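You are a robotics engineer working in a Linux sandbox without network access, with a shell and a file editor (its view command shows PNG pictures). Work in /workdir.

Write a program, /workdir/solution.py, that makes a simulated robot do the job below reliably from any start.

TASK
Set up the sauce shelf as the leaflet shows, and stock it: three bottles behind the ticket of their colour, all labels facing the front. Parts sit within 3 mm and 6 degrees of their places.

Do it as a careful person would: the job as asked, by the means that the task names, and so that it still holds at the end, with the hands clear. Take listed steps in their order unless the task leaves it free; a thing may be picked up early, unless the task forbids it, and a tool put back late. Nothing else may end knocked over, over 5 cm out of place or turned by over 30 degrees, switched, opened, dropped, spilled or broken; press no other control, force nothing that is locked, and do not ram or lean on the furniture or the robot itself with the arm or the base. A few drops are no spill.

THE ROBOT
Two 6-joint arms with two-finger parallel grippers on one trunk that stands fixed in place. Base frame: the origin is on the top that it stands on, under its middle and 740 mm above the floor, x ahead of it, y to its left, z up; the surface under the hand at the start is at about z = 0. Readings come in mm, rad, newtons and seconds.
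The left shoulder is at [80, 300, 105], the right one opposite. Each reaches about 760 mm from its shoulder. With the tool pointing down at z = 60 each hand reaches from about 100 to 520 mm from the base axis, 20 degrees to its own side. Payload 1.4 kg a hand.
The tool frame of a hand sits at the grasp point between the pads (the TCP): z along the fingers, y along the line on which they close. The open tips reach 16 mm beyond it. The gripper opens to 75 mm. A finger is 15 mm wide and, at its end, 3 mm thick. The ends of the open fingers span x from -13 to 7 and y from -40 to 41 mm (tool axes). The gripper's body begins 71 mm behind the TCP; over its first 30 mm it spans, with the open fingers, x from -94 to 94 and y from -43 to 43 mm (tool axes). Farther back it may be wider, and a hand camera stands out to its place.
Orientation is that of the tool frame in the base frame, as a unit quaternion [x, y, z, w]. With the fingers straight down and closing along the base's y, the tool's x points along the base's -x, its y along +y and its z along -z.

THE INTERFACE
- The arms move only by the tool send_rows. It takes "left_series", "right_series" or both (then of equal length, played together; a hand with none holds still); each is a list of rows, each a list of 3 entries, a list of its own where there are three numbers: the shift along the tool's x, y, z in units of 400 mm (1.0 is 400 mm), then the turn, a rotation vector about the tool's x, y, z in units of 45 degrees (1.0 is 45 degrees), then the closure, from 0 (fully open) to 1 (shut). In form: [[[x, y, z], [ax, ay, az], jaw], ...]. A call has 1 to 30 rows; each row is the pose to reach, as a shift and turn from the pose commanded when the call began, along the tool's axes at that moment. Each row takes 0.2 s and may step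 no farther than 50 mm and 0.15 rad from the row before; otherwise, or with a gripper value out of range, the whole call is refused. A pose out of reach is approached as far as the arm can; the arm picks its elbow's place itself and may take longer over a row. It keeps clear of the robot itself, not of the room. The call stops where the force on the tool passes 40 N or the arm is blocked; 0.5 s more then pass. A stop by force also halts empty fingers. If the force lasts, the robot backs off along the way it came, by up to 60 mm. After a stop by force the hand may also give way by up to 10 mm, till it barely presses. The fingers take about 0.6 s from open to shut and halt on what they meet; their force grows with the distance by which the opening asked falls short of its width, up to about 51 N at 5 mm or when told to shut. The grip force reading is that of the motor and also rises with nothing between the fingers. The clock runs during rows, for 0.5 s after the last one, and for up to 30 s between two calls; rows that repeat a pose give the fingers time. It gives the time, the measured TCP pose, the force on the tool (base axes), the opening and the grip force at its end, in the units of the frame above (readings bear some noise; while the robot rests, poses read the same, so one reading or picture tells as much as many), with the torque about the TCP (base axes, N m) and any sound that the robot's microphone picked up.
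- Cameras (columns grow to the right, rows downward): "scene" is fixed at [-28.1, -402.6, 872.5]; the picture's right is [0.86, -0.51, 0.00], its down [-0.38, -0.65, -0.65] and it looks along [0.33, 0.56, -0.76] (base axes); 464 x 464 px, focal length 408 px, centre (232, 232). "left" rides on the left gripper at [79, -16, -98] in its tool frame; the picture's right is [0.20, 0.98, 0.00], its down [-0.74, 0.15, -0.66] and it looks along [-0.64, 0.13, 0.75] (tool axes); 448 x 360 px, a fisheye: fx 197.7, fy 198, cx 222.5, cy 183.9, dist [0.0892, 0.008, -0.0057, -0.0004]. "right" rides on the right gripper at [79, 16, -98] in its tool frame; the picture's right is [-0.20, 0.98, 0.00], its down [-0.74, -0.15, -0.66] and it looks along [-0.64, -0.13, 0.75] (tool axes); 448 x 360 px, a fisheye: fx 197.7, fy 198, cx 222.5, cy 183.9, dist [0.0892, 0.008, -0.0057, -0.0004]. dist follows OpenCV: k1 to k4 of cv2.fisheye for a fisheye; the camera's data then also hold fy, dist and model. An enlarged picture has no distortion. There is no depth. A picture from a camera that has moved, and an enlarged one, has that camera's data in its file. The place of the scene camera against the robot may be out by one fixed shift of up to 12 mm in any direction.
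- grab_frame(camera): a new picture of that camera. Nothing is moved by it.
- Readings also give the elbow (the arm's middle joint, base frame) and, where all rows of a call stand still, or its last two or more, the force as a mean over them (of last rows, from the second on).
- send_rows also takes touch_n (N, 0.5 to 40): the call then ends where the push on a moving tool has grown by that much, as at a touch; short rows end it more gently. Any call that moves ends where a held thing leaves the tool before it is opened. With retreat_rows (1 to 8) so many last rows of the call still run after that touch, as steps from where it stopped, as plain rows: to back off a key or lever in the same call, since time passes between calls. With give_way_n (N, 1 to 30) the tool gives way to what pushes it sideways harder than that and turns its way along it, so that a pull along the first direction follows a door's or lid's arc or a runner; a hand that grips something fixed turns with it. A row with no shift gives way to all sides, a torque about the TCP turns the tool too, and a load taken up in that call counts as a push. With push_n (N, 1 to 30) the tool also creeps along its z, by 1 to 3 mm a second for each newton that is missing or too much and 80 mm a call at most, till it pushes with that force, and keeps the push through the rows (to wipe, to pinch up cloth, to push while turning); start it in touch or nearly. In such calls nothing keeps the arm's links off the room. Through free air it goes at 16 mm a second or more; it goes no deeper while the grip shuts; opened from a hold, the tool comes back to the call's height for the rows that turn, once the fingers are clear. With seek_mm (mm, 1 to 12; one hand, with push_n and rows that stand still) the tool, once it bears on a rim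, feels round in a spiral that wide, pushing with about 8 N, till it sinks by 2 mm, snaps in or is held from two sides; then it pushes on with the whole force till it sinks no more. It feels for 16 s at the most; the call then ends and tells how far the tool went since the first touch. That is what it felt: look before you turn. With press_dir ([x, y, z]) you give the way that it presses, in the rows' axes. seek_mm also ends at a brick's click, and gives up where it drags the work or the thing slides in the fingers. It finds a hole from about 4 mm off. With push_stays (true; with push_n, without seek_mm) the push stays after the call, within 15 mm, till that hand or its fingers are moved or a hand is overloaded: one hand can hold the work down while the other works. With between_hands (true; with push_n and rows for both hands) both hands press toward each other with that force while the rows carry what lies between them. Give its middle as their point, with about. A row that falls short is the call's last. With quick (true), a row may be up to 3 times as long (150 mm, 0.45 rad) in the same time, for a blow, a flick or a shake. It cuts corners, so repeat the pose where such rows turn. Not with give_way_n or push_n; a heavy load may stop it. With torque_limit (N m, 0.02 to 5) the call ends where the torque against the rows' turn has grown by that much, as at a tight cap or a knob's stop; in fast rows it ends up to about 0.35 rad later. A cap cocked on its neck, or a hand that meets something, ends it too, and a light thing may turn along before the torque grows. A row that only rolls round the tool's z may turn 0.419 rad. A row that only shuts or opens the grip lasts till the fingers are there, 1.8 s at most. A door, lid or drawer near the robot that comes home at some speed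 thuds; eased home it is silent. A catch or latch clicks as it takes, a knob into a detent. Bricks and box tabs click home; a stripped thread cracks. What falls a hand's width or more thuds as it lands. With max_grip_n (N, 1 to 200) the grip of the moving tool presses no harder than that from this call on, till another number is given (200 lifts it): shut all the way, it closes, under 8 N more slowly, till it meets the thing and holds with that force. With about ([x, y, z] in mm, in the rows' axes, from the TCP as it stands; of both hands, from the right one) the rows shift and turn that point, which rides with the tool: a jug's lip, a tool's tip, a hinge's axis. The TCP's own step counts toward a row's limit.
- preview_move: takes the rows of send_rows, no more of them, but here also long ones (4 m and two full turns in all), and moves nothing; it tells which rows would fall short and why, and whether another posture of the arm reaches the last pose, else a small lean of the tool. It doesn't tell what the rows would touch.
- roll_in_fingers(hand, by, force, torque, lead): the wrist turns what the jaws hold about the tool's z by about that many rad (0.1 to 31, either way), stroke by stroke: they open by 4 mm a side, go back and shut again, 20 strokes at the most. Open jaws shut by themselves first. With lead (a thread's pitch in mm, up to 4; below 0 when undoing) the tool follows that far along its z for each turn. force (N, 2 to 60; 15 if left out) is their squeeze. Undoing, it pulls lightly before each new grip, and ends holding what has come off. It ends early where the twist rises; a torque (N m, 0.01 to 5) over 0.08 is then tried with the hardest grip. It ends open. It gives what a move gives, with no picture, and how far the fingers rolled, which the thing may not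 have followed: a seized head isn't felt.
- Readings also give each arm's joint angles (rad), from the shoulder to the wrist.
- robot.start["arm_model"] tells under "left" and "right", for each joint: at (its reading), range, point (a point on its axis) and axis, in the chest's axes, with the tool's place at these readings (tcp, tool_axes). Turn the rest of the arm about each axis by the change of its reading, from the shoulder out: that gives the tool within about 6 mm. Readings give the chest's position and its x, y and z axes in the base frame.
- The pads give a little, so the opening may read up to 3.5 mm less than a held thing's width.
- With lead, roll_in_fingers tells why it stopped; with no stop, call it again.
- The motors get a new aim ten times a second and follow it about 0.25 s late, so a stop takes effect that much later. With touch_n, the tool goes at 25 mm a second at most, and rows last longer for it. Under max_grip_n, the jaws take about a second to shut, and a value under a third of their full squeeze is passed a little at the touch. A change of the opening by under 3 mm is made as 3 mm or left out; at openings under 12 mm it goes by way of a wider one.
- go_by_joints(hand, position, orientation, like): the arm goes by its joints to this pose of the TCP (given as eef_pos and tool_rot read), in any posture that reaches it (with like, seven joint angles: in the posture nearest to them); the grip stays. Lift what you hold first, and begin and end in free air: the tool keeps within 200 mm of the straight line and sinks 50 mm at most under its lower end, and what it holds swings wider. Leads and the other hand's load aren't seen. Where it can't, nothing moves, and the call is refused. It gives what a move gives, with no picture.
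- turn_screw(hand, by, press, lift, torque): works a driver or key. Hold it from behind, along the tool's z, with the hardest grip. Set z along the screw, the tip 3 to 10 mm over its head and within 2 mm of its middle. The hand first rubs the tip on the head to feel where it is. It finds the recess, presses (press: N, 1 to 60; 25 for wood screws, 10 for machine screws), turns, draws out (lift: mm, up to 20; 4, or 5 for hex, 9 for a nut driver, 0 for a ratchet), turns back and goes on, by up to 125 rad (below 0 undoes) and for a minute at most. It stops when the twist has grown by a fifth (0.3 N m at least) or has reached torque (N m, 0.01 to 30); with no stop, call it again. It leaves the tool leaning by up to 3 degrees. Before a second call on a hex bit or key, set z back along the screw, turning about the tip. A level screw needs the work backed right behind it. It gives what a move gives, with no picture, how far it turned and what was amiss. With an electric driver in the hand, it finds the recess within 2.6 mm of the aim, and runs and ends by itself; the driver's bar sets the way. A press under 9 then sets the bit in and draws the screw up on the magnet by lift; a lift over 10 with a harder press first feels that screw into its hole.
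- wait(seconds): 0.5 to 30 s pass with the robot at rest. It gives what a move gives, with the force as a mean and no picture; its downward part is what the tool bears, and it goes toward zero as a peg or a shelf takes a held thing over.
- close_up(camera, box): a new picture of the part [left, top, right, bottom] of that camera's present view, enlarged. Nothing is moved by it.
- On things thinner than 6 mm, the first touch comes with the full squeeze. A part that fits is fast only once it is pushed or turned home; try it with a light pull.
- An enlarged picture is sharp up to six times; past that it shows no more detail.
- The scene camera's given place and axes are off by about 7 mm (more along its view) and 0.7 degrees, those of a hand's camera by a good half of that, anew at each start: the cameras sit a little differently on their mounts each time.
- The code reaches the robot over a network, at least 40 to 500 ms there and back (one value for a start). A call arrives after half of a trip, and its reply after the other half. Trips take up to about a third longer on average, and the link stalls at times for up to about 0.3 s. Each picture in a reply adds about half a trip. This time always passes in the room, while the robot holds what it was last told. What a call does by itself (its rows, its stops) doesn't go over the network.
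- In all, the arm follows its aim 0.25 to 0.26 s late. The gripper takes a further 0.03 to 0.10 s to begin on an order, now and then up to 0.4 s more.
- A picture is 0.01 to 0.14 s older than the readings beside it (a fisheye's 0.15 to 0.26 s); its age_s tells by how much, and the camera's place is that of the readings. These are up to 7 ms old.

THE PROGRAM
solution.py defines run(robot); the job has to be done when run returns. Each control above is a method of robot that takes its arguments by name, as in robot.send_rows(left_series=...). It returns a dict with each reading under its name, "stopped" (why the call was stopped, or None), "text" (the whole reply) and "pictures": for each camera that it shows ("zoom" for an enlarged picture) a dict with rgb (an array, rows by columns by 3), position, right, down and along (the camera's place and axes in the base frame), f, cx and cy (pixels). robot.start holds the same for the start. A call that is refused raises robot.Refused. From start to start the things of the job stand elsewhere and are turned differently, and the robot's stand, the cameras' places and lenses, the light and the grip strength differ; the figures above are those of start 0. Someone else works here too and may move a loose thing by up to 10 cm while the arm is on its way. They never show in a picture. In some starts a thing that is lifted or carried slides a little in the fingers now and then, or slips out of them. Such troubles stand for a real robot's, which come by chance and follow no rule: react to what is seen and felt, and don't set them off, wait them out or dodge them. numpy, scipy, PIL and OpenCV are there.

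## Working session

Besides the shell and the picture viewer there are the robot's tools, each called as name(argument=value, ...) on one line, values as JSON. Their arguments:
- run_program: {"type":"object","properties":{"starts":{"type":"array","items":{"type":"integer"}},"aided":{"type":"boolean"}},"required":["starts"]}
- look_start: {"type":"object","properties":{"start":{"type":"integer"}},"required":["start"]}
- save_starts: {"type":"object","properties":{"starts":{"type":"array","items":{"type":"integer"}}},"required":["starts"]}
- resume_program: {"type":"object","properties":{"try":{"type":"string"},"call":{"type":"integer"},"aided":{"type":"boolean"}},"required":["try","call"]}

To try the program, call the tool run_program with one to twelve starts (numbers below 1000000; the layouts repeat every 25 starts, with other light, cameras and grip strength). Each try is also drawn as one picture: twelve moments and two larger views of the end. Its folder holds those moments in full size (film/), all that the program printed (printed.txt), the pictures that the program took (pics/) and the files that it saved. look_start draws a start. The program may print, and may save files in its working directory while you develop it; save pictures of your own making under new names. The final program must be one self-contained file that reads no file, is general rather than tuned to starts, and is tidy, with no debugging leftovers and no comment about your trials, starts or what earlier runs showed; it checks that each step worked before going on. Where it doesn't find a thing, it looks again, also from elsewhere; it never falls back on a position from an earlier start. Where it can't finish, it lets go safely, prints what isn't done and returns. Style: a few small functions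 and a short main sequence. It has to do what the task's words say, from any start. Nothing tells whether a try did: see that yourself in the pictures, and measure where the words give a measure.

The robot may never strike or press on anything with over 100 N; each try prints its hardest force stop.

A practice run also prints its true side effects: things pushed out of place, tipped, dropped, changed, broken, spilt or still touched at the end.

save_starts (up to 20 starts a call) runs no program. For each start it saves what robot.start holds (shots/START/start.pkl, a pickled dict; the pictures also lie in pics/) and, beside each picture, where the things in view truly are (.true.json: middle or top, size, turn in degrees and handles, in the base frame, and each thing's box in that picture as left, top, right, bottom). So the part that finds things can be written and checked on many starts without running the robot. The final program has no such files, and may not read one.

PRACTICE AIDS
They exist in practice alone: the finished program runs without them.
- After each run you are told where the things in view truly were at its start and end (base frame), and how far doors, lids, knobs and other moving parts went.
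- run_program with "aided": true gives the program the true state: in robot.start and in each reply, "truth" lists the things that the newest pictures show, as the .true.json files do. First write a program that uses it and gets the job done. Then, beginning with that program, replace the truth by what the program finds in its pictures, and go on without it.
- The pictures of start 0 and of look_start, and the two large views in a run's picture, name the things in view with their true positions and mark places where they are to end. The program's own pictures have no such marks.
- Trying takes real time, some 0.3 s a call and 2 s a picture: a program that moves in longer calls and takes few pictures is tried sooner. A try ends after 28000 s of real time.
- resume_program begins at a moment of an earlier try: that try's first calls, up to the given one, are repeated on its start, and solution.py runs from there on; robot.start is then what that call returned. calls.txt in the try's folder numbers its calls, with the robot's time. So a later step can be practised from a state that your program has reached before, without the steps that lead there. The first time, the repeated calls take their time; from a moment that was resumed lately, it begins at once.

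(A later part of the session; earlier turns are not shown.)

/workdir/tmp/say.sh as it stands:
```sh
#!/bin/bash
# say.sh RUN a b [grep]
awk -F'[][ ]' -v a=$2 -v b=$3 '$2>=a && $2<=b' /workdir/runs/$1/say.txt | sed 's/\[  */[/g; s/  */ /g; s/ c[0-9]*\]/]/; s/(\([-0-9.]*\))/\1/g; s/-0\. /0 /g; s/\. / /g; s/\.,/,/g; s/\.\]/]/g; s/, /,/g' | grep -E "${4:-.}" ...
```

```bash
cd /workdir; cat tmp/log.py | head -70; tmp/say.sh 025_start113 150 300 | head -90
```

```text
import pickle,sys,json,time,glob,os
sys.path[:0]=['/workdir/tmp','/workdir/src']
from dev import overlay,truth,xyy,true_frames,Image,mont
import importlib
for _m in 'survey plan handle job'.split():
    if os.path.exists(f'/workdir/src/{_m}.py'): globals().update({k:v for k,v in vars(importlib.import_module(_m)).items() if not k.startswith('__')})
SHAPES={s.name:s for s in [DECK,RACK,HOLDER,DIVIDER,FENCE,BOARD,HEADER,ANY_TICKET,*TICKETS.values(),*BOTTLES.values()]}
SHAPES['ticket holder']=HOLDER
class Log:
    def __init__(s,run):
        run=run if '/' in run else glob.glob(f'/workdir/runs/{run}')[0]; s.run=run; s.L=[]; s.number=int(run.split('start')[-1].split('_')[0])
        with open(run+'/log.pkl','rb') as f:
            try:
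                while True: s.L.append(pickle.load(f))
            except (EOFError,pickle.UnpicklingError): pass
        s.start=s.L[0]['reply']; s.snaps=[l for l in s.L if l['kind']=='snap']; s.calls={l['call']:l for l in s.L if l['kind']=='call'}
    def grab_frame(s,camera,**k): return {'pictures':{camera:s.now['data'],'zoom':s.now['data']}}
    close_up=grab_frame
    def cell(s,l):
        c=Cell(s); S=l['state']; c.belief.x,c.belief.P=S['x'].copy(),S['P'].copy(); c.bounds=dict(S['bounds'])
        for d in S['things']:
            f=Frame(Belief(),None,d['local'],np.zeros(6)); f.belief,f.shape,f.part,f.local=c.belief,SHAPES[d['name']],d['part'],d['local']; vars(f).update(d['extra']); c.things.append(f)
        for f,d in zip(c.things,S['things']): f.parent=None if d['parent'] is None else c.arms[d['parent']] if isinstance(d['parent'],str) else c.things[d['parent']]
        for k,d in S['cams'].items(): c.cameras[k].white=d['white']; c.cameras[k].local=d['local']; vars(c.cameras[k]).update(d['extra'])
        for k,d in S['arms'].items(): a=c.arms[k]; vars(a).update(d); a.held=None if d['held'] is None else c.things[d['held']]
        for a in c.arms.values(): a.grasp=a.grasp and Grasp(*a.grasp)
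        for f,d in zip(c.things,S['things']): f.home=d.get('home') and Place(None if d['home'][0] is None else c.things[d['home'][0]],d['home'][1])
        for n,sh in(('deck',DECK),('rack',RACK),('holder',HOLDER)): setattr(c,n,next((t for t in c.things if t.shape is sh),None))
        return c
    def at(s,l):
        if isinstance(l,int): l=min(s.snaps,key=lambda x:abs(x['call']-l))
        s.now=l; c=s.cell(l); return c,c.snap(l['cam'],l['box'])
    def end(s): return s.cell([l for l in s.L if 'state' in l][-1])
def show(run,calls,out='/workdir/tmp/a.png',cols=4,size=448,lines=True):
    G=Log(run); ims=[]
    for l in G.snaps:
        if calls[0]<=l['call']<=calls[1] if isinstance(calls,tuple) else l['call'] in calls:
            c,p=G.at(l); ims.append((l['call'],overlay(c,p,k=max(1,size//440),mask=False) if lines else p.rgb))
    mont(ims[:cols*4],out,cols=cols,size=size)
if __name__=='__main__':
    a=sys.argv[2]; calls=tuple(map(int,a.split('-'))) if '-' in a else list(map(int,a.split(',')))
    show(sys.argv[1],calls,cols=int(sys.argv[3]) if len(sys.argv)>3 else 4,size=int(sys.argv[4]) if len(sys.argv)>4 else 448,lines=len(sys.argv)<=5)
[150 290s] swoop [[0.6,1.6,15.5],[0.6,1.7,15.3]] [-3 -5 1 -1 4 3]
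[151 293s] swoop [[-1.6,-0.6,14.0],[-1.6,-0.5,13.7]] [1 -5 -1 -3 3 -2]
[152 295s] lower 3.0 [[-1.2,-0.4,4.2],[-1.2,-0.8,4.4]]
[153 296s] lower -2.0 [[-1.5,-0.2,0.5],[-1.5,-0.6,0.8]]
[154 296s] locate deck ok [(123,0.98)] [0.5 -1.1 -0.3] [-0.2 0 -0.1]
[154 296s] locate divider ok [(36,0.67),(35,0.67)] [0 0 -0] [0 0 0]
[154 296s] feet 1 [[-0.5,0.1,0.6],[-0.5,-0.1,1.3]]
[158 302s] locate deck ok [(157,0.99)] [0.1 -0.4 -0.2] [-0.1 -0.1 0.1]
[159 302s] locate divider ok [(52,0.57),(52,0.62)] [-0.2 0 0 ] [-0.3 -0.1 0 ]
[159 302s] SITS divider [-0.1 0 0 -0.3 -0.1 0 ]
[159 302s] MARK
[159 302s] PLAN divider [('l',0.99,([0,0,39]),10,3,([0,62])),('l',0.99,([0,0,39]),10,3,([0,62]))]
[161 306s] locate rack ok [(417,0.76),(419,0.77)] [0.4 1.6 1 ] [0.3 -0.2 0 ]
[162 306s] locate divider ok [(70,0.72),(70,0.74)] [0 -0.2 0 ] [-0.2 0 0.1]
[164 311s] HELD gap 2.2 [-0.7 -0.2 -1.8 0.1 -0.1 0 ]
[168 320s] locate deck ok [(433,0.81),(433,0.83)] [0.1 -1 0.3] [-0.2 0.1 -0.1]
[169 320s] locate divider ok [(36,0.97),(38,0.98)] [0.7 0.2 0.5] [0.2 0.3 0.2]
[171 326s] swoop [[-1.5,0.6,11.2],[-1.5,0.5,10.7]] [1 -2 -12 8 0 -0]
[172 326s] locate deck ok [(151,0.93)] [0.4 -1.1 -0.8] [-0.3 -0.2 0 ]
[172 326s] locate divider ok [(36,0.96),(36,0.96)] [0 0 -0.1] [0 0.1 0 ]
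[172 326s] feet 1 [[-0.4,0.9,11.4],[-0.4,0.9,11.4]]
[173 330s] swoop [[0.8,-1.0,16.3],[0.8,-1.3,16.4]] [3 -6 1 0 -2 1]
[174 332s] swoop [[-0.7,1.9,12.4],[-0.7,2.4,12.1]] [1 -5 -9 4 -4 -1]
[175 334s] lower 3.0 [[0.6,0.7,5.5],[0.6,1.2,5.9]]
[176 336s] lower -2.0 [[0.4,0.4,1.7],[0.4,0.8,2.1]]
[177 336s] locate deck ok [(128,0.92)] [-0.2 0.2 -0.1] [0 0 -0]
[177 336s] locate divider ok [(37,1.0),(36,1.0)] [0 -0.1 0.5] [0 0 0]
[177 336s] feet 1 [[0.2,0.0,2.2],[0.2,0.5,2.7]]
[181 341s] locate deck ok [(133,1.0)] [-0.3 -0.7 -0.5] [-0.1 0.2 0 ]
[182 341s] locate divider ok [(50,0.82),(50,0.82)] [0.1 0.4 0 ] [-0.1 0.1 0.2]
[182 341s] SITS divider [0.1 0.3 0 -0.1 0 0.2]
[182 341s] MARK
[182 341s] PLAN board [('l',0.89,([0,0,140]),60,5,([0,74])),('l',0.67,([0,0,140]),60,5,([-1,35]))]
[184 348s] locate rack ok [(243,0.92),(244,0.85)] [1.5 2.5 1.7] [0.4 -0.3 -0.2]
[185 348s] locate board ok [(68,0.93),(68,0.94)] [-0.3 0.3 0.3] [0.3 -0.2 -0.1]
[187 353s] HELD gap 4.3 [-1.3 -0.7 -0.4 0.1 0.1 0.1]
[191 362s] locate deck ok [(117,0.76),(115,0.74)] [1.2 -1.9 0.5] [-0.3 0 0.2]
[192 362s] locate board ok [(39,0.71),(40,0.71)] [-0.1 -0.9 -0.4] [-0.3 0.2 -0.2]
[194 368s] swoop [[-2.0,1.2,25.6],[-2.0,1.8,24.8]] [-2 1 -5 9 -6 -3]
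[195 368s] locate deck ok [(48,0.78)] [0.5 0.1 0.3] [-0.2 -0.3 -0.4]
[195 368s] locate board ok [(43,0.87),(43,0.89)] [1.4 0.7 0.7] [0.3 -0.4 -0.1]
[195 368s] feet 1 [[-1.3,1.4,26.0],[-1.3,2.8,25.7]]
[196 371s] swoop [[2.7,1.4,27.5],[2.7,0.3,27.8]] [4 3 -4 12 -4 -2]
[197 374s] swoop [[-0.6,-1.1,26.3],[-0.6,-0.6,26.9]] [0 1 -3 7 0 -0]
[198 376s] lower 15.0 [[2.2,-1.4,21.6],[2.1,-1.5,23.7]]
[199 378s] swoop [[-1.1,1.7,26.6],[-1.1,1.4,26.9]] [-5 -2 3 0 2 12]
[200 378s] locate deck ok [(48,0.8)] [-1 -0.1 0.4] [0 0.1 0 ]
[200 378s] locate board ok [(44,0.87),(44,0.87)] [-0.6 -0.1 0.1] [0 0.1 0.1]
[200 378s] feet 1 [[-0.7,1.6,26.5],[-0.7,1.4,26.6]]
[201 382s] swoop [[0.4,0.4,25.9],[0.4,0.2,26.1]] [-5 -3 1 2 3 13]
[202 384s] lower 15.0 [[1.7,0.4,13.6],[1.7,-0.4,13.9]]
[203 386s] lower -2.0 [[1.2,0.4,-0.4],[1.2,-0.0,0.1]]
[204 386s] locate deck NO [(59,0.58)] [0 0 -0] [0 0 0]
[204 386s] locate board ok [(32,0.76),(32,0.79)] [0.2 0 0.7] [0 0 -0]
[204 386s] feet 1 [[1.4,0.4,0.3],[1.4,-0.1,0.8]]
[208 391s] locate deck NO [(0,0.0)] [0 0 0] [0 0 -0]
[209 391s] locate board NO [(55,0.59),(57,0.59)] [0 0 -0] [0 0 -0]
[209 391s] SITS board [0 0 0 0 0 0]
[209 391s] MARK
[209 391s] PLAN header [('l',0.91,([0,0,49]),50,12,([0,76])),('l',0.91,([0,0,49]),50,12,([0,0])),('r',0.63,([61,0,49]),90,12,([0,0])),('r',0.63,([61,0,49]),90,12,([-16,64]))]
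[211 398s] locate rack ok [(286,0.91),(286,0.89)] [-1.1 2.2 0.9] [0.4 -0.2 -0.1]
[212 398s] locate header ok [(50,0.99),(46,0.72)] [0 0.3 0.1] [0.2 -0.1 0 ]
[214 403s] HELD gap 11.2 [-1.6 -0.3 -1 0 -0.4 0.1]
[218 413s] locate header ok [(63,0.97),(63,0.97)] [1.6 -0.3 1 ] [-0.2 -0.2 -0.2]
[221 421s] locate header ok [(66,0.91),(64,0.91)] [-1.2 -0.3 1.7] [0.3 0.5 0.4]
[223 426s] HELD gap 11.2 [-3.9 0.3 -2.2 0.3 -0.3 -0.5]
[228 437s] MARK
[228 437s] PLAN header [('r',1.0,([59,0,45]),90,12,([0,0])),('r',0.54,([59,0,45]),90,12,([-16,64]))]
[230 440s] locate board ok [(43,0.63),(46,0.84)] [-0.5 0.3 3 ] [-0.7 1.4 0 ]
[231 440s] locate header ok [(72,1.0),(72,0.99)] [0 0 1.7] [0.5 0.1 -0.1]
[234 447s] locate deck ok [(282,0.64),(280,0.64)] [-1.2 -1.3 -1.1] [-0.1 0.3 0.3]
[235 447s] locate board ok [(37,0.8),(38,0.78)] [-0.2 2.3 4.7] [1.1 -0.2 -1.1]
[235 447s] locate header ok [(61,0.95),(60,0.95)] [-0.1 0 0.2] [0 0 0]
[236 447s] locate board ok [(94,0.54),(93,0.8)] [-0.5 -1.8 13.8] [-1 -0.5 0.1]
[236 447s] locate header ok [(69,0.81),(69,0.86)] [3.2 0.6 -3.3] [-0.2 -1 -0.2]
[236 447s] feet 2 [[4.9,-1.4,14.5],[4.9,1.0,14.1]]
[237 452s] swoop [[-0.5,-0.8,16.2],[-0.5,-0.5,15.8]] [-1 1 -6 9 -1 2]
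[238 452s] locate board ok [(46,0.81),(48,0.7)] [-1.5 0.4 2.8] [1 1.5 -0.2]
[238 452s] locate header ok [(54,0.93),(51,0.93)] [-1.3 -0.3 1.5] [-0.1 0.7 0.2]
[239 452s] locate board ok [(77,0.75),(79,0.79)] [-0.4 -1.3 -0.9] [-1.3 -1 0 ]
[239 452s] locate header ok [(67,0.69),(67,0.76)] [0.7 0.4 -1.2] [-0.1 -0.5 -0.1]
[239 452s] feet 2 [[-0.5,-1.9,14.1],[-0.5,-0.7,14.3]]
[240 456s] swoop [[1.2,2.2,16.9],[1.2,1.5,17.1]] [2 -1 -1 4 0 -0]
[241 458s] swoop [[0.3,0.2,14.9],[0.3,0.2,14.4]] [3 -1 -12 20 -1 2]
[242 460s] lower 5.0 [[0.5,-0.0,11.9],[0.5,-0.0,10.8]]
[243 463s] swoop [[-0.6,1.6,18.0],[-0.6,0.5,18.4]] [1 -2 -2 4 4 -1]
[244 463s] locate board ok [(44,0.74),(43,0.77)] [-0.6 1.1 1.8] [0.8 0.1 -0.1]
[244 463s] locate header ok [(55,0.99),(53,0.96)] [-0.4 0 0.7] [0 0.4 0 ]
[245 463s] locate board ok [(88,0.82),(87,0.83)] [-0.1 -0.8 2.6] [-0.6 -0.1 0 ]
[245 463s] locate header ok [(68,0.78),(68,0.82)] [0.4 -0.2 -0.5] [0 -0.3 0 ]
```

```bash
cd /workdir; cat src/sight.py
```

```text
from belief import *

SWELL = 0.2
BENCH_COLOUR = np.array([0.5, 0.625, 0.55])


class Picture:
    """A picture with its lens; T is the best estimate of where it was taken from."""

    def __init__(self, data, camera):
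        self.rgb, self.camera, self.T = np.asarray(data["rgb"]), camera, camera.T
        self.f = np.array([data["f"], data.get("fy", data["f"])])
        self.centre = np.array([data["cx"], data["cy"]]) - 0.5
        self.dist = data.get("dist")
        self.smooth = cv2.GaussianBlur(self.rgb.astype(np.float32), (0, 0), 0.5)
        self.clear = np.ones(self.rgb.shape[:2], np.uint8)
        if self.dist is not None:
            self.clear = cv2.circle(self.clear * 0, tuple(int(v) for v in self.centre), 226, 1, -1)
        self.clear[:2] = self.clear[-2:] = self.clear[:, :2] = self.clear[:, -2:] = 0

    def project(self, P):
        """Pixels of points in the camera's frame."""
        if self.dist is None:
            return np.clip(P[..., :2] / np.maximum(P[..., 2:], 1e-3) * self.f + self.centre, -9000, 9000)
        r = norm(P[..., :2]) + 1e-9
        angle = np.minimum(np.arctan2(r, P[..., 2]), 1.5)
        scale = angle * np.polyval([*self.dist[::-1], 1], angle * angle) / r
        return P[..., :2] * scale[..., None] * self.f + self.centre

    def shrunk(self, factor):
        small, size = copy.copy(self), (np.array(self.clear.shape[::-1]) / factor).astype(int)
        scale = size / self.clear.shape[::-1]
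        small.f, small.centre = self.f * scale, (self.centre + 0.5) * scale - 0.5
        small.smooth, small.clear = (cv2.resize(image, size, interpolation=cv2.INTER_AREA) for image in (self.smooth, self.clear))
        return small

    def see(self, points):
        return self.project((points - self.T[:3, 3]) @ self.T[:3, :3])

    def mask(self, centres, radii):
        """Marks the hull of some spheres as hidden."""
        corners = np.array(list(itertools.product((-0.65, 0.65), repeat=3)))
        P = carry(inv(self.T), (centres[:, None] + radii[:, None, None] * corners).reshape(-1, 3))
        if (P[:, 2] > 15).any():
            hull = cv2.convexHull(self.project(P[P[:, 2] > 15]).astype(np.int32))
            cv2.fillConvexPoly(self.clear, hull, 0)

    def shows(self, uv):
        return sample(self.clear, uv, cv2.INTER_NEAREST) > 0

    def balanced(self):
        """Colours in which the deck is white, judged by the green of the bench."""
        rgb = cv2.GaussianBlur(self.rgb.astype(np.float32), (0, 0), 0.6)
        r, g, b = np.moveaxis(rgb + 4, 2, 0)
        bench = (g > 1.08 * r) & (g < 1.7 * r) & (g > 1.03 * b) & (g < 1.55 * b) & (g > 55)
        if bench.mean() > 0.08:
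            self.camera.white = np.percentile(rgb[bench], 60, axis=0) / BENCH_COLOUR
        return rgb / self.camera.white.astype(np.float32)

    def colours(self):
        """How well each pixel fits each of the colours that spots can have."""
        r, g, b = np.moveaxis(self.balanced() + 0.04, 2, 0)
        red, blue, top = np.log(r / g), np.log(b / g), np.maximum(np.maximum(r, g), b)
        plain = ramp(red, -0.16, -0.1) * ramp(red, 0.22, 0.14) * ramp(blue, -0.3, -0.18)
        around = cv2.morphologyEx(g, cv2.MORPH_CLOSE, np.ones((9, 9)))
        return [plain * ramp(g, 0.55, 0.7),
                ramp(red, 0.1, 0.18) * ramp(red, 0.65, 0.5) * ramp(blue, -0.15, -0.25) * ramp(blue, -1.0, -0.8),
                ramp(red, 0.45, 0.7),
                ramp(top, 0.55, 0.4) * ramp(abs(red), 0.35, 0.2) * ramp(abs(blue), 0.5, 0.3),
                ramp(red, -0.42, -0.6),
                ramp(blue, -0.7, -1.0) * ramp(red, 0.5, 0.35) * ramp(red, -0.3, -0.15),
                ramp(red, -0.08, -0.14) * ramp(red, -0.5, -0.38) * ramp(g, 0.22, 0.32),
                ramp(around - g, 0.05, 0.3) * ramp(around, 0.65, 0.8)]


def sample(image, uv, how=cv2.INTER_LINEAR):
    """Values of an image at an array of pixels."""
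    rows = uv.reshape(-1 if uv.ndim > 2 else 1, uv.shape[-2], 2).astype(np.float32)
    if not rows.size:
        return np.zeros(uv.shape[:-1] + image.shape[2:])
    return cv2.remap(image, rows, None, how).reshape(uv.shape[:-1] + image.shape[2:])


def behind(points, eye, T, boxes, margin):
    """Which points are hidden from the eye by boxes at pose T."""
    a = carry(inv(T), points)
    d = at(inv(T), eye) - a
    a = (a + d * (1.5 / norm(d))[:, None])[:, None] - boxes[:, :3]
    half = boxes[:, 3:6] + [margin, margin, min(margin, 0.0)] - np.outer(boxes[:, 6], [0.1, 0.1, 0])
    with np.errstate(divide="ignore", invalid="ignore"):
        t1, t2 = (-half - a) / d[:, None], (half - a) / d[:, None]
    enter, leave = np.minimum(t1, t2).max(2), np.maximum(t1, t2).min(2)
    return ((enter < leave) & (leave > 0) & (enter < 1)).any(1)


def edges_in_view(picture, things, C, around):
    """The things' edge samples that show from C; around holds all things' poses in that frame.

    A last column tells which of them are outlines, which are nearly always seen."""
    E = np.vstack([np.c_[carry(around[t], t.shape.edges[:, :3]),
                         (t.shape.edges[:, 3:12].reshape(-1, 3) @ around[t][:3, :3].T).reshape(-1, 9),
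                         t.shape.edges[:, 12], np.full(len(t.shape.edges), i)] for i, t in enumerate(things)])
    eye = inv(C)[:3, 3]
    to_eye = (eye - E[:, :3]) / norm(eye - E[:, :3])[:, None]
    first, second = (E[:, 6:9] * to_eye).sum(1), (E[:, 9:12] * to_eye).sum(1)
    seen = np.choose(E[:, 12].astype(int), [(first > 0) | (second > 0), first * second < 0, first > 0.2])
    seen &= (abs((E[:, 3:6] * to_eye).sum(1)) < 0.97) & picture.shows(picture.project(carry(C, E[:, :3])))
    for other, T in around.items():
        own = E[:, 13] == (things.index(other) if other in things else -1)
        for these, margin in ((seen & ~own, 1.0), (seen & own, -0.4 - other.shape.boxes[0, 6] / 5)):
            if these.any():
                seen[these] = ~behind(E[these, :3], eye, T, other.shape.boxes, margin)
    E[:, 13] = (first * second < 0) | (E[:, 12] == RIM)
    return E[seen]


def pixel_motion(picture, C, points):
    """Pixels of a thing's points, and how they move with its twist."""
    P = carry(C, points)
    uv = picture.project(P)
    shift = (picture.project(P[:, None] + 0.05 * C[:3, :3].T) - uv[:, None]).swapaxes(1, 2) / 0.05
    return uv, np.concatenate([shift, np.cross(points[:, None], shift)], 2)


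def steps_across(picture, C, E, doubt):
    """For each edge sample, the colour steps near it: offsets, weights and their bright sides."""
    uv, motion = pixel_motion(picture, C, E[:, :3])
    along = (motion[:, :, :3] @ E[:, 3:6, None])[..., 0]
    along /= norm(along)[:, None] + 1e-9
    across = along[:, ::-1] * [-1, 1]
    across *= np.sign(np.einsum("ni,nij,nj->n", across, motion[:, :, :3], E[:, 9:12]) + 1e-9)[:, None]
    J = np.einsum("ni,nij->nj", across, motion)
    reach = np.clip(3 * norm(J @ doubt), 2.0, 16.0)
    s = np.arange(-np.ceil(reach.max()) - 1.25, np.ceil(reach.max()) + 1.3, 0.5)
    line = uv[:, None] + s[:, None] * across[:, None]
    profile = np.log(sum(sample(picture.smooth, line + k * along[:, None]) for k in (-1, 0, 1)) / 3 + 20)
    step, s = profile[:, 3:] - profile[:, :-3], (s[3:] + s[:-3]) / 2
    bright = step.mean(2)
    size = np.sqrt(bright ** 2 + 3 * step.var(2))
    size = np.where(E[:, 12:13] == RIM, np.maximum(bright, 0), size)
    a, b, c = size[:, :-2], size[:, 1:-1], size[:, 2:]
    offset = s[1:-1] + 0.25 * (a - c) / np.minimum(a - 2 * b + c, -1e-6)
    peak = (b >= a) & (b > c) & (abs(s[1:-1]) < reach[:, None]) & picture.shows(line[:, 2:-3])
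    weight = peak * ramp(b, 0.02, 0.12) * (0.6 + 0.4 * ramp(b, 0.1, 0.5))
    best = np.argsort(-weight, 1)[:, :4 if reach.max() > 4 else 2]
    return J, *(np.take_along_axis(v, best, 1) for v in (offset * peak, weight, np.sign(bright[:, 1:-1])))


def root(covariance):
    values, vectors = np.linalg.eigh(covariance)
    return vectors * np.sqrt(np.maximum(values, 0))


def nearest_steps(predicted, offset, weight, width):
    """Gives each sample to the colour steps near its predicted offset: their weight and mean."""
    share = weight * np.exp(-0.5 * ((offset - predicted[..., None]) / width) ** 2)
    return share.max(-1), (share ** 2 * offset).sum(-1) / ((share ** 2).sum(-1) + 1e-12)


def best_shift(J, offset, weight, rng):
    """The shift, in units of its doubt, that lays the most samples on colour steps."""
    wide, trust = np.percentile(norm(J), 70), min(1.0, 50 / len(J))
    z = np.zeros((1, 6))
    if wide > 0.7:
        z = np.vstack([z, 1.2 * rng.standard_normal((int(min(900, 120 * wide ** 2)), 6))])
    for width, keep in zip(np.geomspace(max(wide / 2.5, 0.9), 0.55, 6), (40, 20, 12, 8, 4, 1)):
        w, s = nearest_steps(z @ J.T, offset, weight, width)
        best = np.argsort(0.3 * (z * z).sum(1) - trust * w.sum(1))[:keep]
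        w, s = w[best] * trust / width ** 2, s[best]
        z = np.linalg.solve((J.T * w[:, None]) @ J + np.eye(6), ((w * s) @ J)[..., None])[..., 0]
    return z[0]


Match = namedtuple("Match", "C H b count share")


def match_edges(picture, things, C, doubt, around, rng):
    """Fits the things' edges to the picture, starting at C; doubt is a root of its covariance."""
    E = edges_in_view(picture, things, C, around)
    if len(E) < 8:
        return Match(C, None, None, 0, 0.0)
    for _ in range(5):
        wide = np.percentile(norm(pixel_motion(picture, C, E[:, :3])[1] @ doubt), 70)
        J, offset, weight, _ = steps_across(picture.shrunk(min(wide / 4, 8)) if wide > 5 else picture, C, E, doubt)
        C = C @ twist(doubt @ best_shift(J @ doubt, offset, weight, rng))
        doubt = doubt * min(1.0, max(0.35, 0.7 / wide))
        if wide < 1.0:
            break
    E = edges_in_view(picture, things, C, around)
    if len(E) < 8:
        return Match(C, None, None, 0, 0.0)
    J, offset, weight, bright = steps_across(picture, C, E, np.zeros((6, 6)))
    mm = norm(J[:, :3])
    w, s = nearest_steps(np.zeros(len(E)), offset, weight, np.hypot(0.6, 0.25 * mm)[:, None])
    share = np.average(w > 0.25, weights=0.3 + E[:, 13])
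    w = w * min(1.0, 50 / len(E)) / (0.35 ** 2 + (0.15 * mm) ** 2)
    # Glare moves edges toward their dark side, and rounded corners move them inward.
    glare = np.take_along_axis(bright, abs(offset - s[:, None]).argmin(1)[:, None], 1)
    J = np.c_[J, 0.25 * glare, SWELL * (J[:, :3] * (E[:, 6:9] + E[:, 9:12])).sum(1) * (E[:, 12] != RIM)]
    H, b = (J.T * w) @ J, J.T @ (w * s)
    bias = H[:6, 6:] @ np.linalg.inv(H[6:, 6:] + np.eye(2))
    H, b = H[:6, :6] - bias @ H[6:, :6], b[:6] - bias @ b[6:]
    blur = np.linalg.inv(np.eye(6) + H * spread(0.3 / np.median(mm), 0) ** 2)
    return Match(C, blur @ H, blur @ b, len(E), share)


def colour_score(maps, S, uv):
    return sum(sample(maps[int(c)], uv[..., S[:, 3] == c, :]) @ S[S[:, 3] == c, 4] for c in set(S[:, 3]))


def match_colours(picture, S, C, doubt, rng):
    """Narrows a wide doubt down by the colour spots S; returns the new pose and doubt."""
    maps = [m * picture.clear for m in picture.colours()]
    z, scatter = np.zeros(6), 1.3 * np.eye(6)
    for _ in range(7):
        uv, motion = pixel_motion(picture, C @ twist(doubt @ z), S[:, :3])
        blur = max(0.8, 0.2 * np.median(norm(motion @ doubt @ scatter)))
        blurred = {c: cv2.GaussianBlur(maps[int(c)], (0, 0), blur) for c in set(S[:, 3])}
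        tries = rng.standard_normal((1500, 6)) @ scatter.T
        score = colour_score(blurred, S, uv + (tries @ (motion @ doubt).reshape(-1, 6).T).reshape(1500, -1, 2))
        best = tries[np.argsort(0.006 * ((z + tries) ** 2).sum(1) - score / abs(S[:, 4]).sum() * 2)[:60]]
        z, scatter = z + best.mean(0), root(np.cov(best.T) + 0.15 * scatter @ scatter.T)
    pixels_left = max(3.0, 3.0 * np.median(norm(motion[..., :3])))
    return C @ twist(doubt @ z), doubt * min(1.0, pixels_left / np.median(norm(motion @ doubt)))


def score_map(pictures, S, middle, span, yaws, cell):
    """How well the spots S fit the pictures at each yaw and each place of a square of the bench."""
    pad = int(norm(S[:, :2]).max() / cell) + 1
    size = int(2 * span / cell) + 1
    axis = (np.arange(size + 2 * pad) - pad) * cell - span
    grid = np.stack(np.meshgrid(middle[0] + axis, middle[1] + axis, [0.0], indexing="ij"), -1)[:, :, 0]
    levels = np.round(S[:, 2] / 6) * 6
    layers = {key: 0.0 for key in zip(levels, S[:, 3])}
    cover = {level: 0.4 for level in levels}
    for picture in pictures:
        maps = picture.colours()
        for level in cover:
            points = (grid + [0, 0, level]).astype(np.float32)
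            uv, rays = picture.see(points), points - picture.T[:3, 3]
            seen = picture.shows(uv) * ramp(-rays[..., 2] / norm(rays), 0.15, 0.5)
            cover[level] = cover[level] + seen
            for colour in set(S[levels == level, 3]):
                layers[level, colour] = layers[level, colour] + seen * sample(maps[int(colour)], uv)
    layers = {key: cv2.GaussianBlur(np.float32(layer / cover[key[0]]), (0, 0), 0.7) for key, layer in layers.items()}
    scores = np.zeros((len(yaws), size, size), np.float32)
    for score, yaw in zip(scores, yaws):
        shifts = np.round(carry(flat(0, 0, yaw), S[:, :3])[:, :2] / cell).astype(int) + pad
        for (i, j), level, spot in zip(shifts, levels, S):
            score += np.float32(spot[4]) * layers[level, spot[3]][i:i + size, j:j + size]
    return scores / S[S[:, 4] > 0, 4].sum(), grid[pad:-pad, pad:-pad]


def likely_places(pictures, S, middle, span, yaws, cell, count=1, apart=45.0, taken=None):
    """The best places for a thing with the spots S, as (score, pose); taken rules points out."""
    scores, grid = score_map(pictures, S, middle, span, yaws, cell)
    best, found = scores.max(0), []
    if taken:
        best[taken(grid.reshape(-1, 3)).reshape(best.shape)] = -9
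    for _ in range(count):
        i, j = np.unravel_index(best.argmax(), best.shape)
        found.append((best[i, j], flat(*grid[i, j, :2], yaws[scores[:, i, j].argmax()])))
        best[norm(grid - grid[i, j]) < apart] = -9
    return found
```

```bash
cd /workdir; python tmp/log.py 025_start113 209,230,234,235,236,238,239,245 4 448; tmp/say.sh 025_start113 246 300 "feet|lower|SITS|locate board" | head -40
```

```text
[248 472s] lower 5.0 [[-0.1,1.4,9.2],[-0.1,0.7,9.1]]
[249 473s] lower -2.0 [[0.3,0.9,5.0],[0.3,0.1,4.6]]
[250 473s] locate board ok [(26,0.71),(25,0.68)] [0.2 1.3 0.6] [0.5 0 -0.1]
[251 473s] locate board ok [(22,0.64),(22,0.59)] [-0.3 0.2 0 ] [0 -0.1 0 ]
[251 473s] feet 2 [[0.3,0.5,4.2],[0.3,0.2,3.3]]
[256 483s] locate board NO [(34,0.55)] [0 0 0] [0 0 -0]
[257 483s] SITS header [0 0 0 0 0 0]
[272 514s] feet 1 [[-0.9,1.0,14.8],[-0.9,1.0,14.1]]
[275 522s] lower 3.0 [[-0.3,0.5,3.9],[-0.3,0.2,3.7]]
[276 524s] lower -2.0 [[-0.1,0.3,1.7],[-0.1,-0.3,1.3]]
[277 524s] feet 1 [[-0.3,0.6,2.1],[-0.3,-0.1,1.6]]
[282 529s] SITS fence [0 0.5 0.1 0.4 0 -0.3]
[295 553s] feet 1 [[-1.1,-1.1,13.3],[-1.1,-1.2,13.2]]
[298 561s] lower 3.0 [[-0.9,-0.8,3.7],[-0.9,-0.6,3.8]]
[299 562s] lower -2.0 [[-0.2,-0.4,0.6],[-0.2,-0.2,0.7]]
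[300 562s] feet 1 [[-0.5,0.1,0.7],[-0.5,0.3,0.7]]
```

View /workdir/tmp/a.png

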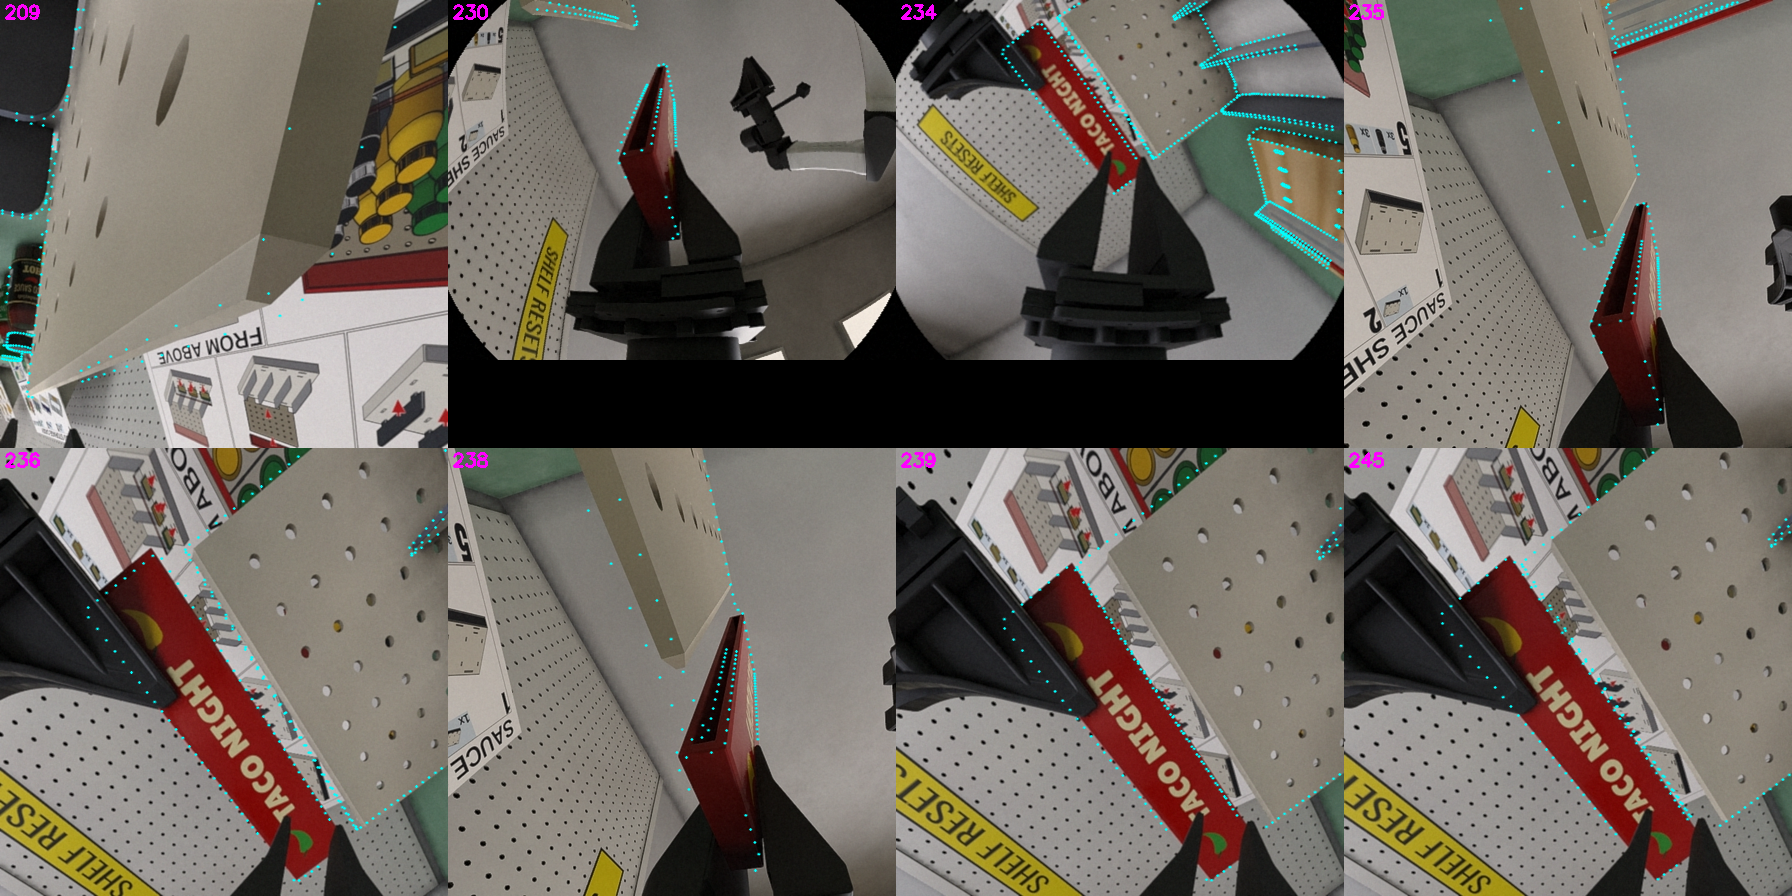

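```bash
cd /workdir; for s in 119 105 106; do echo == $s; tmp/say.sh 025_start$s 0 2000 "REVIEW" | awk '{$1="";$2="";$3=""; printf "%s;", $0}'; echo; done; tmp/say.sh 025_start119 729 733 | grep -v REVIEW | head -50; tmp/say.sh 025_start105 640 648; python tmp/log.py 025_start113 209,235 2 800 raw
```

```text
== 119
   divider [-96 7.8 36.2 -0.2 -0.2 89.9];   divider [-32 7.5 36 0 0 90 ];   divider [32 7.4 36.3 -0.1 -0.1 90 ];   divider [96 7.3 34.3 -0.5 0.9 90.1];   fence [0.6 -72.6 37.2 1.9 -0.3 -0.2];   board [0.3 88.6 34.8 -1.8 -0.2 -0.1];   header [0.1 -0.1 136.1 0 -0.1 0.1];   yellow ticket [0.4 -92.9 36 -1.1 0 0 ];   black ticket [64 -92.2 36.1 -1.1 0 0.6];   green ticket [-64.1 -92.5 35.9 -0.3 -0.5 -0.2];   green bottle [-65.4 57.2 35.8 0 0 0 ];   green bottle [-61 -44.6 35.7 0 -0.1 -0.6];   green bottle [-59.9 5.8 36 0 0 -1.8];   yellow bottle [0.1 9.8 35.8 0 0 -18.5];   yellow bottle [2 -43.9 36.6 -0.1 -0.1 -2 ];   yellow bottle [0.9 58 35.9 0 0 0.3];   black bottle [65.7 -42.4 36 0 0 -6.2];   black bottle [65 7.5 36.2 0 0 -1.1];   black bottle [68 57.6 36 0 0 0.6];
== 105
   divider [-95.8 7.8 36.5 -0.1 0.2 -90.1];   divider [96.3 7.8 35.9 0.2 0.2 -89.8];   divider [32 7.5 36 0 0 -90 ];   divider [-31.7 7.6 36 -0.2 0.1 -89.8];   fence [0 -73.2 36 -0.1 0.4 -179.8];   board [0.9 88.9 38 0 -0.1 179.9];   header [0.4 0.1 135.7 -0.2 -0.9 -179.5];   yellow ticket [0 -93 35.8 -0.3 0.1 0 ];   black ticket [64 -92.2 36.2 0 0 0.3];   green ticket [-63.8 -92.4 36.1 0.1 0.1 -0.1];   green bottle [-64.9 -43.2 35.6 0 0 0.5];   green bottle [-64.4 7.3 36.1 0.1 0.1 -3 ];   green bottle [-64.4 57.9 36.2 0 0 -0.7];   yellow bottle [-5.2 6.8 36.2 0 0 0.4];   yellow bottle [1.9 58 36.1 0 0 0.4];   black bottle [62.2 9.2 35.9 0 0.1 -0.6];   black bottle [62.7 -44.3 35.6 0 0 0 ];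   black bottle [66.7 61.8 36.2 -0.1 0 1.9];   yellow bottle [6.4 -44.6 36.3 0 0 -1.2];
== 106
   divider [-32 7.5 36 0 0 90 ];   divider [-96 7.5 36 -0.3 -0.2 90 ];   divider [31.9 7.1 35.9 -0.3 -0.3 89.8];   divider [96.2 7.7 36.1 -1.3 0.8 90.1];   fence [0 -73 35.9 -0.1 -1.1 -180 ];   board [0 88.3 36.1 0 -1.3 -179.9];   header [-0.9 3.2 136.4 1.6 -6 179.4];   green ticket [-64.4 -91.7 35.1 -0.2 -1.5 -0.1];   black ticket [64.3 -91.7 35.8 -0.1 -0.6 0 ];   yellow ticket [-0.3 -92.1 36.7 -0.7 0.1 0 ];   green bottle [-62.9 -43.6 36.1 -0.1 -0.1 2 ];   green bottle [-64.1 7.9 35.8 0 0 -0.3];   yellow bottle [-6.8 10.8 35.8 -0.1 0 -0.7];   yellow bottle [-1.4 -43.7 36.3 0 0 -0.9];   yellow bottle [-0.2 59.2 35.9 0 0 -0.2];   black bottle [62.4 9.5 36 0 0 -1.9];   black bottle [63.2 -42.9 36.7 0.1 -0.1 0.5];   black bottle [63 59 35.8 0.1 0 -1.1];   green bottle [-65.4 58.6 35.6 0.1 0 -0.5];
[730 1265s] locate deck ok [(1003,0.68),(1003,0.69)] [0.9 0 -0.4] [0 0 -0.2]
[731 1265s] locate divider ok [(80,0.9),(80,0.94)] [0.3 0.1 0.4] [-0.1 0 -0.1]
[731 1265s] locate divider NO [(0,0.0),(0,0.0)] [0 0 0] [0 0 -0]
[731 1265s] locate divider NO [(0,0.0),(0,0.0)] [0 0 -0] [0 0 -0]
[731 1265s] locate divider NO [(0,0.0),(0,0.0)] [0 0 0] [0 0 -0]
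[731 1265s] locate fence ok [(131,0.92),(130,0.9)] [0.1 0 -0.1] [0 -0.3 0 ]
[731 1265s] locate board ok [(25,0.99),(25,0.92)] [0.8 -0.1 0.2] [-0.2 -0.4 -0.1]
[731 1265s] locate header ok [(57,1.0),(57,1.0)] [0.6 3.3 -0.9] [-1.5 0.4 0 ]
[731 1265s] locate yellow ticket ok [(84,0.84),(84,0.89)] [0.3 0 -0.7] [-1 0.3 0.3]
[731 1265s] locate black ticket ok [(84,0.91),(84,0.98)] [0.5 0.4 -0.6] [-1 0.7 0.5]
[731 1265s] locate green ticket ok [(86,0.79),(86,0.83)] [-0.5 0 -0.2] [0 -0.4 0 ]
[731 1265s] locate green bottle NO [(11,1.0),(11,1.0)] [0 0 -0] [0 0 0]
[731 1265s] locate green bottle ok [(57,0.84),(57,0.84)] [2.1 0.3 0.4] [0.1 0.2 2 ]
[731 1265s] locate green bottle ok [(29,0.76),(29,0.88)] [-0.2 -0.6 0.1] [0 0.1 0 ]
[731 1265s] locate yellow bottle ok [(44,0.72),(44,0.82)] [-3.2 1.7 0.3] [0.1 0 1.3]
[731 1265s] locate yellow bottle ok [(52,0.9),(52,0.9)] [-0.1 -0.6 0.1] [-0.1 -0.1 0 ]
[731 1265s] locate yellow bottle ok [(43,0.84),(43,0.84)] [-0.4 0.2 -0.1] [0 0 -0.1]
[731 1265s] locate black bottle ok [(55,0.89),(55,0.89)] [0.2 -0.1 0 ] [0 0 0]
[731 1265s] locate black bottle ok [(20,0.71),(20,0.71)] [0.7 -1.1 0.1] [0 0 -0]
[731 1265s] locate black bottle ok [(22,0.94),(22,0.99)] [1.6 -0.9 0.2] [0 0 0]
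[733 1272s] locate deck ok [(950,0.71),(956,0.72)] [-0.6 0.7 0.1] [0 0.2 0 ]
[645 1292s] locate deck NO [(532,0.49),(535,0.5)] [0 0 0] [0 0 0]
[646 1292s] locate deck NO [(533,0.49),(536,0.51)] [0 0 0] [0 0 0]
[646 1292s] SETBACK the deck is not where it was
```

View /workdir/tmp/a.png

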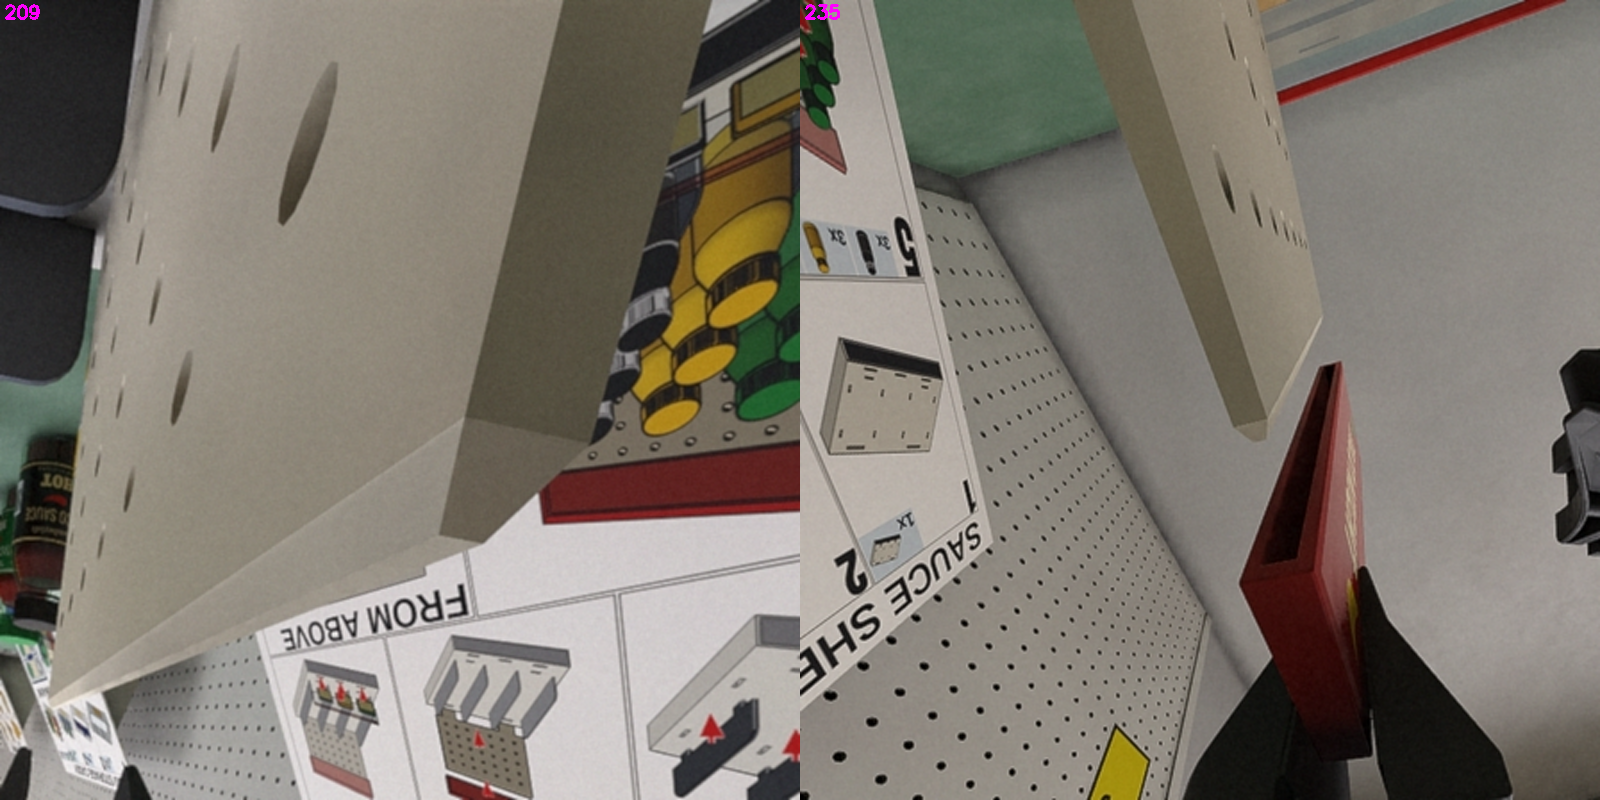

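```bash
cd /workdir; cat src/label.py; cat tmp/mm.py; python tmp/mm.py 025_start105:645 025_start106:715,1172 025_start119:731,733 025_start120:547 3 600
```

```text
from body import *

LABEL_ANGLES, LABEL_HEIGHTS = np.arange(-180.0, 180), np.arange(12, 76, 0.5)
PAPER_AND_INK = {"green bottle": ((0.1, 0.45, 0.18), (0.7, 0.75, 0.65)),
                 "yellow bottle": ((0.75, 0.6, 0.07), (0.15, 0.12, 0.05)),
                 "black bottle": ((0.12, 0.15, 0.14), (0.75, 0.7, 0.5))}


def label_print(name):
    """The side of a bottle, unrolled: patches of (from, to) degrees, (from, to) height and colour."""
    paper, ink = np.array(PAPER_AND_INK[name])
    letters = [(a - 4, a + 4, 47.5, 55, 0.55) for a in (-43, -34, -24, -13, 2.2, 12.3, 22.5, 33.5, 44)]
    inked = [(-103, 103, 18.2, 69.6, 0), (-103, 103, 66.5, 67.5, 1), (-103, 103, 20.5, 21.5, 1), (-98, -74, 27, 62, 0.08),
             (-33, 33, 59, 62.5, 0.55), (-29, 29, 27.5, 33.5, 0.8), (-33, 33, 23, 25, 0.4), *letters]
    patches = [(*place, paper + share * (ink - paper)) for *place, share in inked]
    patches += [(-16, 6, 38.5, 43, (0.7, 0.13, 0.08)), (6, 18, 40, 43, (0.7, 0.13, 0.08)),
                (64.5, 99.5, 28.4, 48.8, 0.75), (66.5, 97, 33, 47.3, 0.4)]
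    image = np.zeros((len(LABEL_HEIGHTS), len(LABEL_ANGLES), 3)) + (0.28, 0.15, 0.13)
    for a, b, low, high, colour in patches:
        image[np.ix_((LABEL_HEIGHTS >= low) & (LABEL_HEIGHTS < high), (LABEL_ANGLES >= a) & (LABEL_ANGLES < b))] = colour
    return image


def relief(image, weight):
    """Colours without the shading round the bottle."""
    image = np.log(cv2.GaussianBlur(image, (0, 0), 1.2) + 0.12)
    return image - (image * weight[..., None]).sum(0) / (weight.sum(0)[:, None] + 1e-6)


def unrolled(cell, picture, bottle):
    """The bottle's side as the picture shows it: its points, colours and how well each is seen."""
    normals = np.c_[np.sin(rad(LABEL_ANGLES)), -np.cos(rad(LABEL_ANGLES)), 0 * LABEL_ANGLES]
    points = 25 * normals + LABEL_HEIGHTS[:, None, None] * UP
    C = inv(picture.T) @ bottle.T
    eye, uv = inv(C)[:3, 3], picture.project(carry(C, points))
    weight = ramp(((eye - points) * normals).sum(2) / norm(eye - points), 0.15, 0.5) * picture.shows(uv)
    for other in cell.things:
        if other is not bottle and norm(other.T[:3, 3] - bottle.T[:3, 3]) < 300:
            seen = weight > 0
            weight[seen] *= ~behind(points[seen], eye, inv(bottle.T) @ other.T, other.shape.boxes, 2.0)
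    return points, sample(picture.balanced(), uv), weight


def round_about(a, b):
    """Sums of products of two unrolled sides, for each turn of the second."""
    return np.fft.irfft(np.fft.rfft(a, axis=1) * np.conj(np.fft.rfft(b, axis=1)), axis=1)


def match_label(cell, picture, bottle):
    """The label's best fit: its score, its lead over other turns, its turn, its rise and where it is seen."""
    points, colours, weight = unrolled(cell, picture, bottle)
    if weight.sum() < 1500:
        return 0.0, 0.0, 0.0, 0.0, None
    seen, printed = relief(colours, weight), relief(label_print(bottle.shape.name), np.ones(weight.shape))
    rises, scores = np.arange(-10, 11), []
    for rise in rises:
        wanted = np.roll(printed, rise, 0)
        power = round_about(weight, (wanted ** 2).sum(2)).sum(0)
        scores.append(round_about(seen * weight[..., None], wanted).sum((0, 2)) / np.sqrt(power + 0.002 * weight.sum()))
    scores = np.array(scores) / np.sqrt((seen ** 2 * weight[..., None]).sum() + 1e-6)
    rise, shift = np.unravel_index(scores.argmax(), scores.shape)
    around = np.roll(scores.max(0), -shift)
    on_label = weight * np.roll(abs(LABEL_ANGLES) < 106, shift)
    middle = (points * on_label[..., None]).sum((0, 1)) / (on_label.sum() + 1e-6)
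    return around[0], around[0] - around[20:-20].max(), wrap(rad(shift)), rises[rise] / 2, middle


def read_label(cell, picture, bottle):
    """Learns from a picture which way a bottle's label faces; tells whether it could be read."""
    score, lead, turned, rise, middle = match_label(cell, picture, bottle)
    if score < 0.58 or lead < 0.03:
        return False
    if abs(turned) > rad(5) or not bottle.labelled:
        bottle.doubt([0, 0, 0, 0, 0, 3.0])
    C = inv(picture.T) @ bottle.T @ flat(0, 0, turned, rise)
    J = pixel_motion(picture, C, carry(flat(0, 0, -turned), [middle]))[1][0]
    cell.belief.pin(picture.camera, bottle, C, J / (0.6 * norm(J[:, :3]).mean()))
    picture.T, bottle.labelled = picture.camera.T, True
    return True
"""montage from several runs: mm.py RUN:call,call RUN:call ... [cols size raw]"""
import sys; sys.path.insert(0,'/workdir/tmp')
from log import *
ims=[]; opt=[a for a in sys.argv[1:] if ':' not in a]; cols,size=(int(opt[0]),int(opt[1])) if opt else (4,440)
for a in sys.argv[1:]:
    if ':' in a:
        r,cs=a.split(':'); G=Log(r)
        for n in map(int,cs.split(',')):
            l=min(G.snaps,key=lambda x:abs(x['call']-n)); c,p=G.at(l); ims.append((l['call'],p.rgb if len(opt)>2 else overlay(c,p,k=max(1,size//440),mask=False)))
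mont(ims,'/workdir/tmp/a.png',cols=cols,size=size)
```

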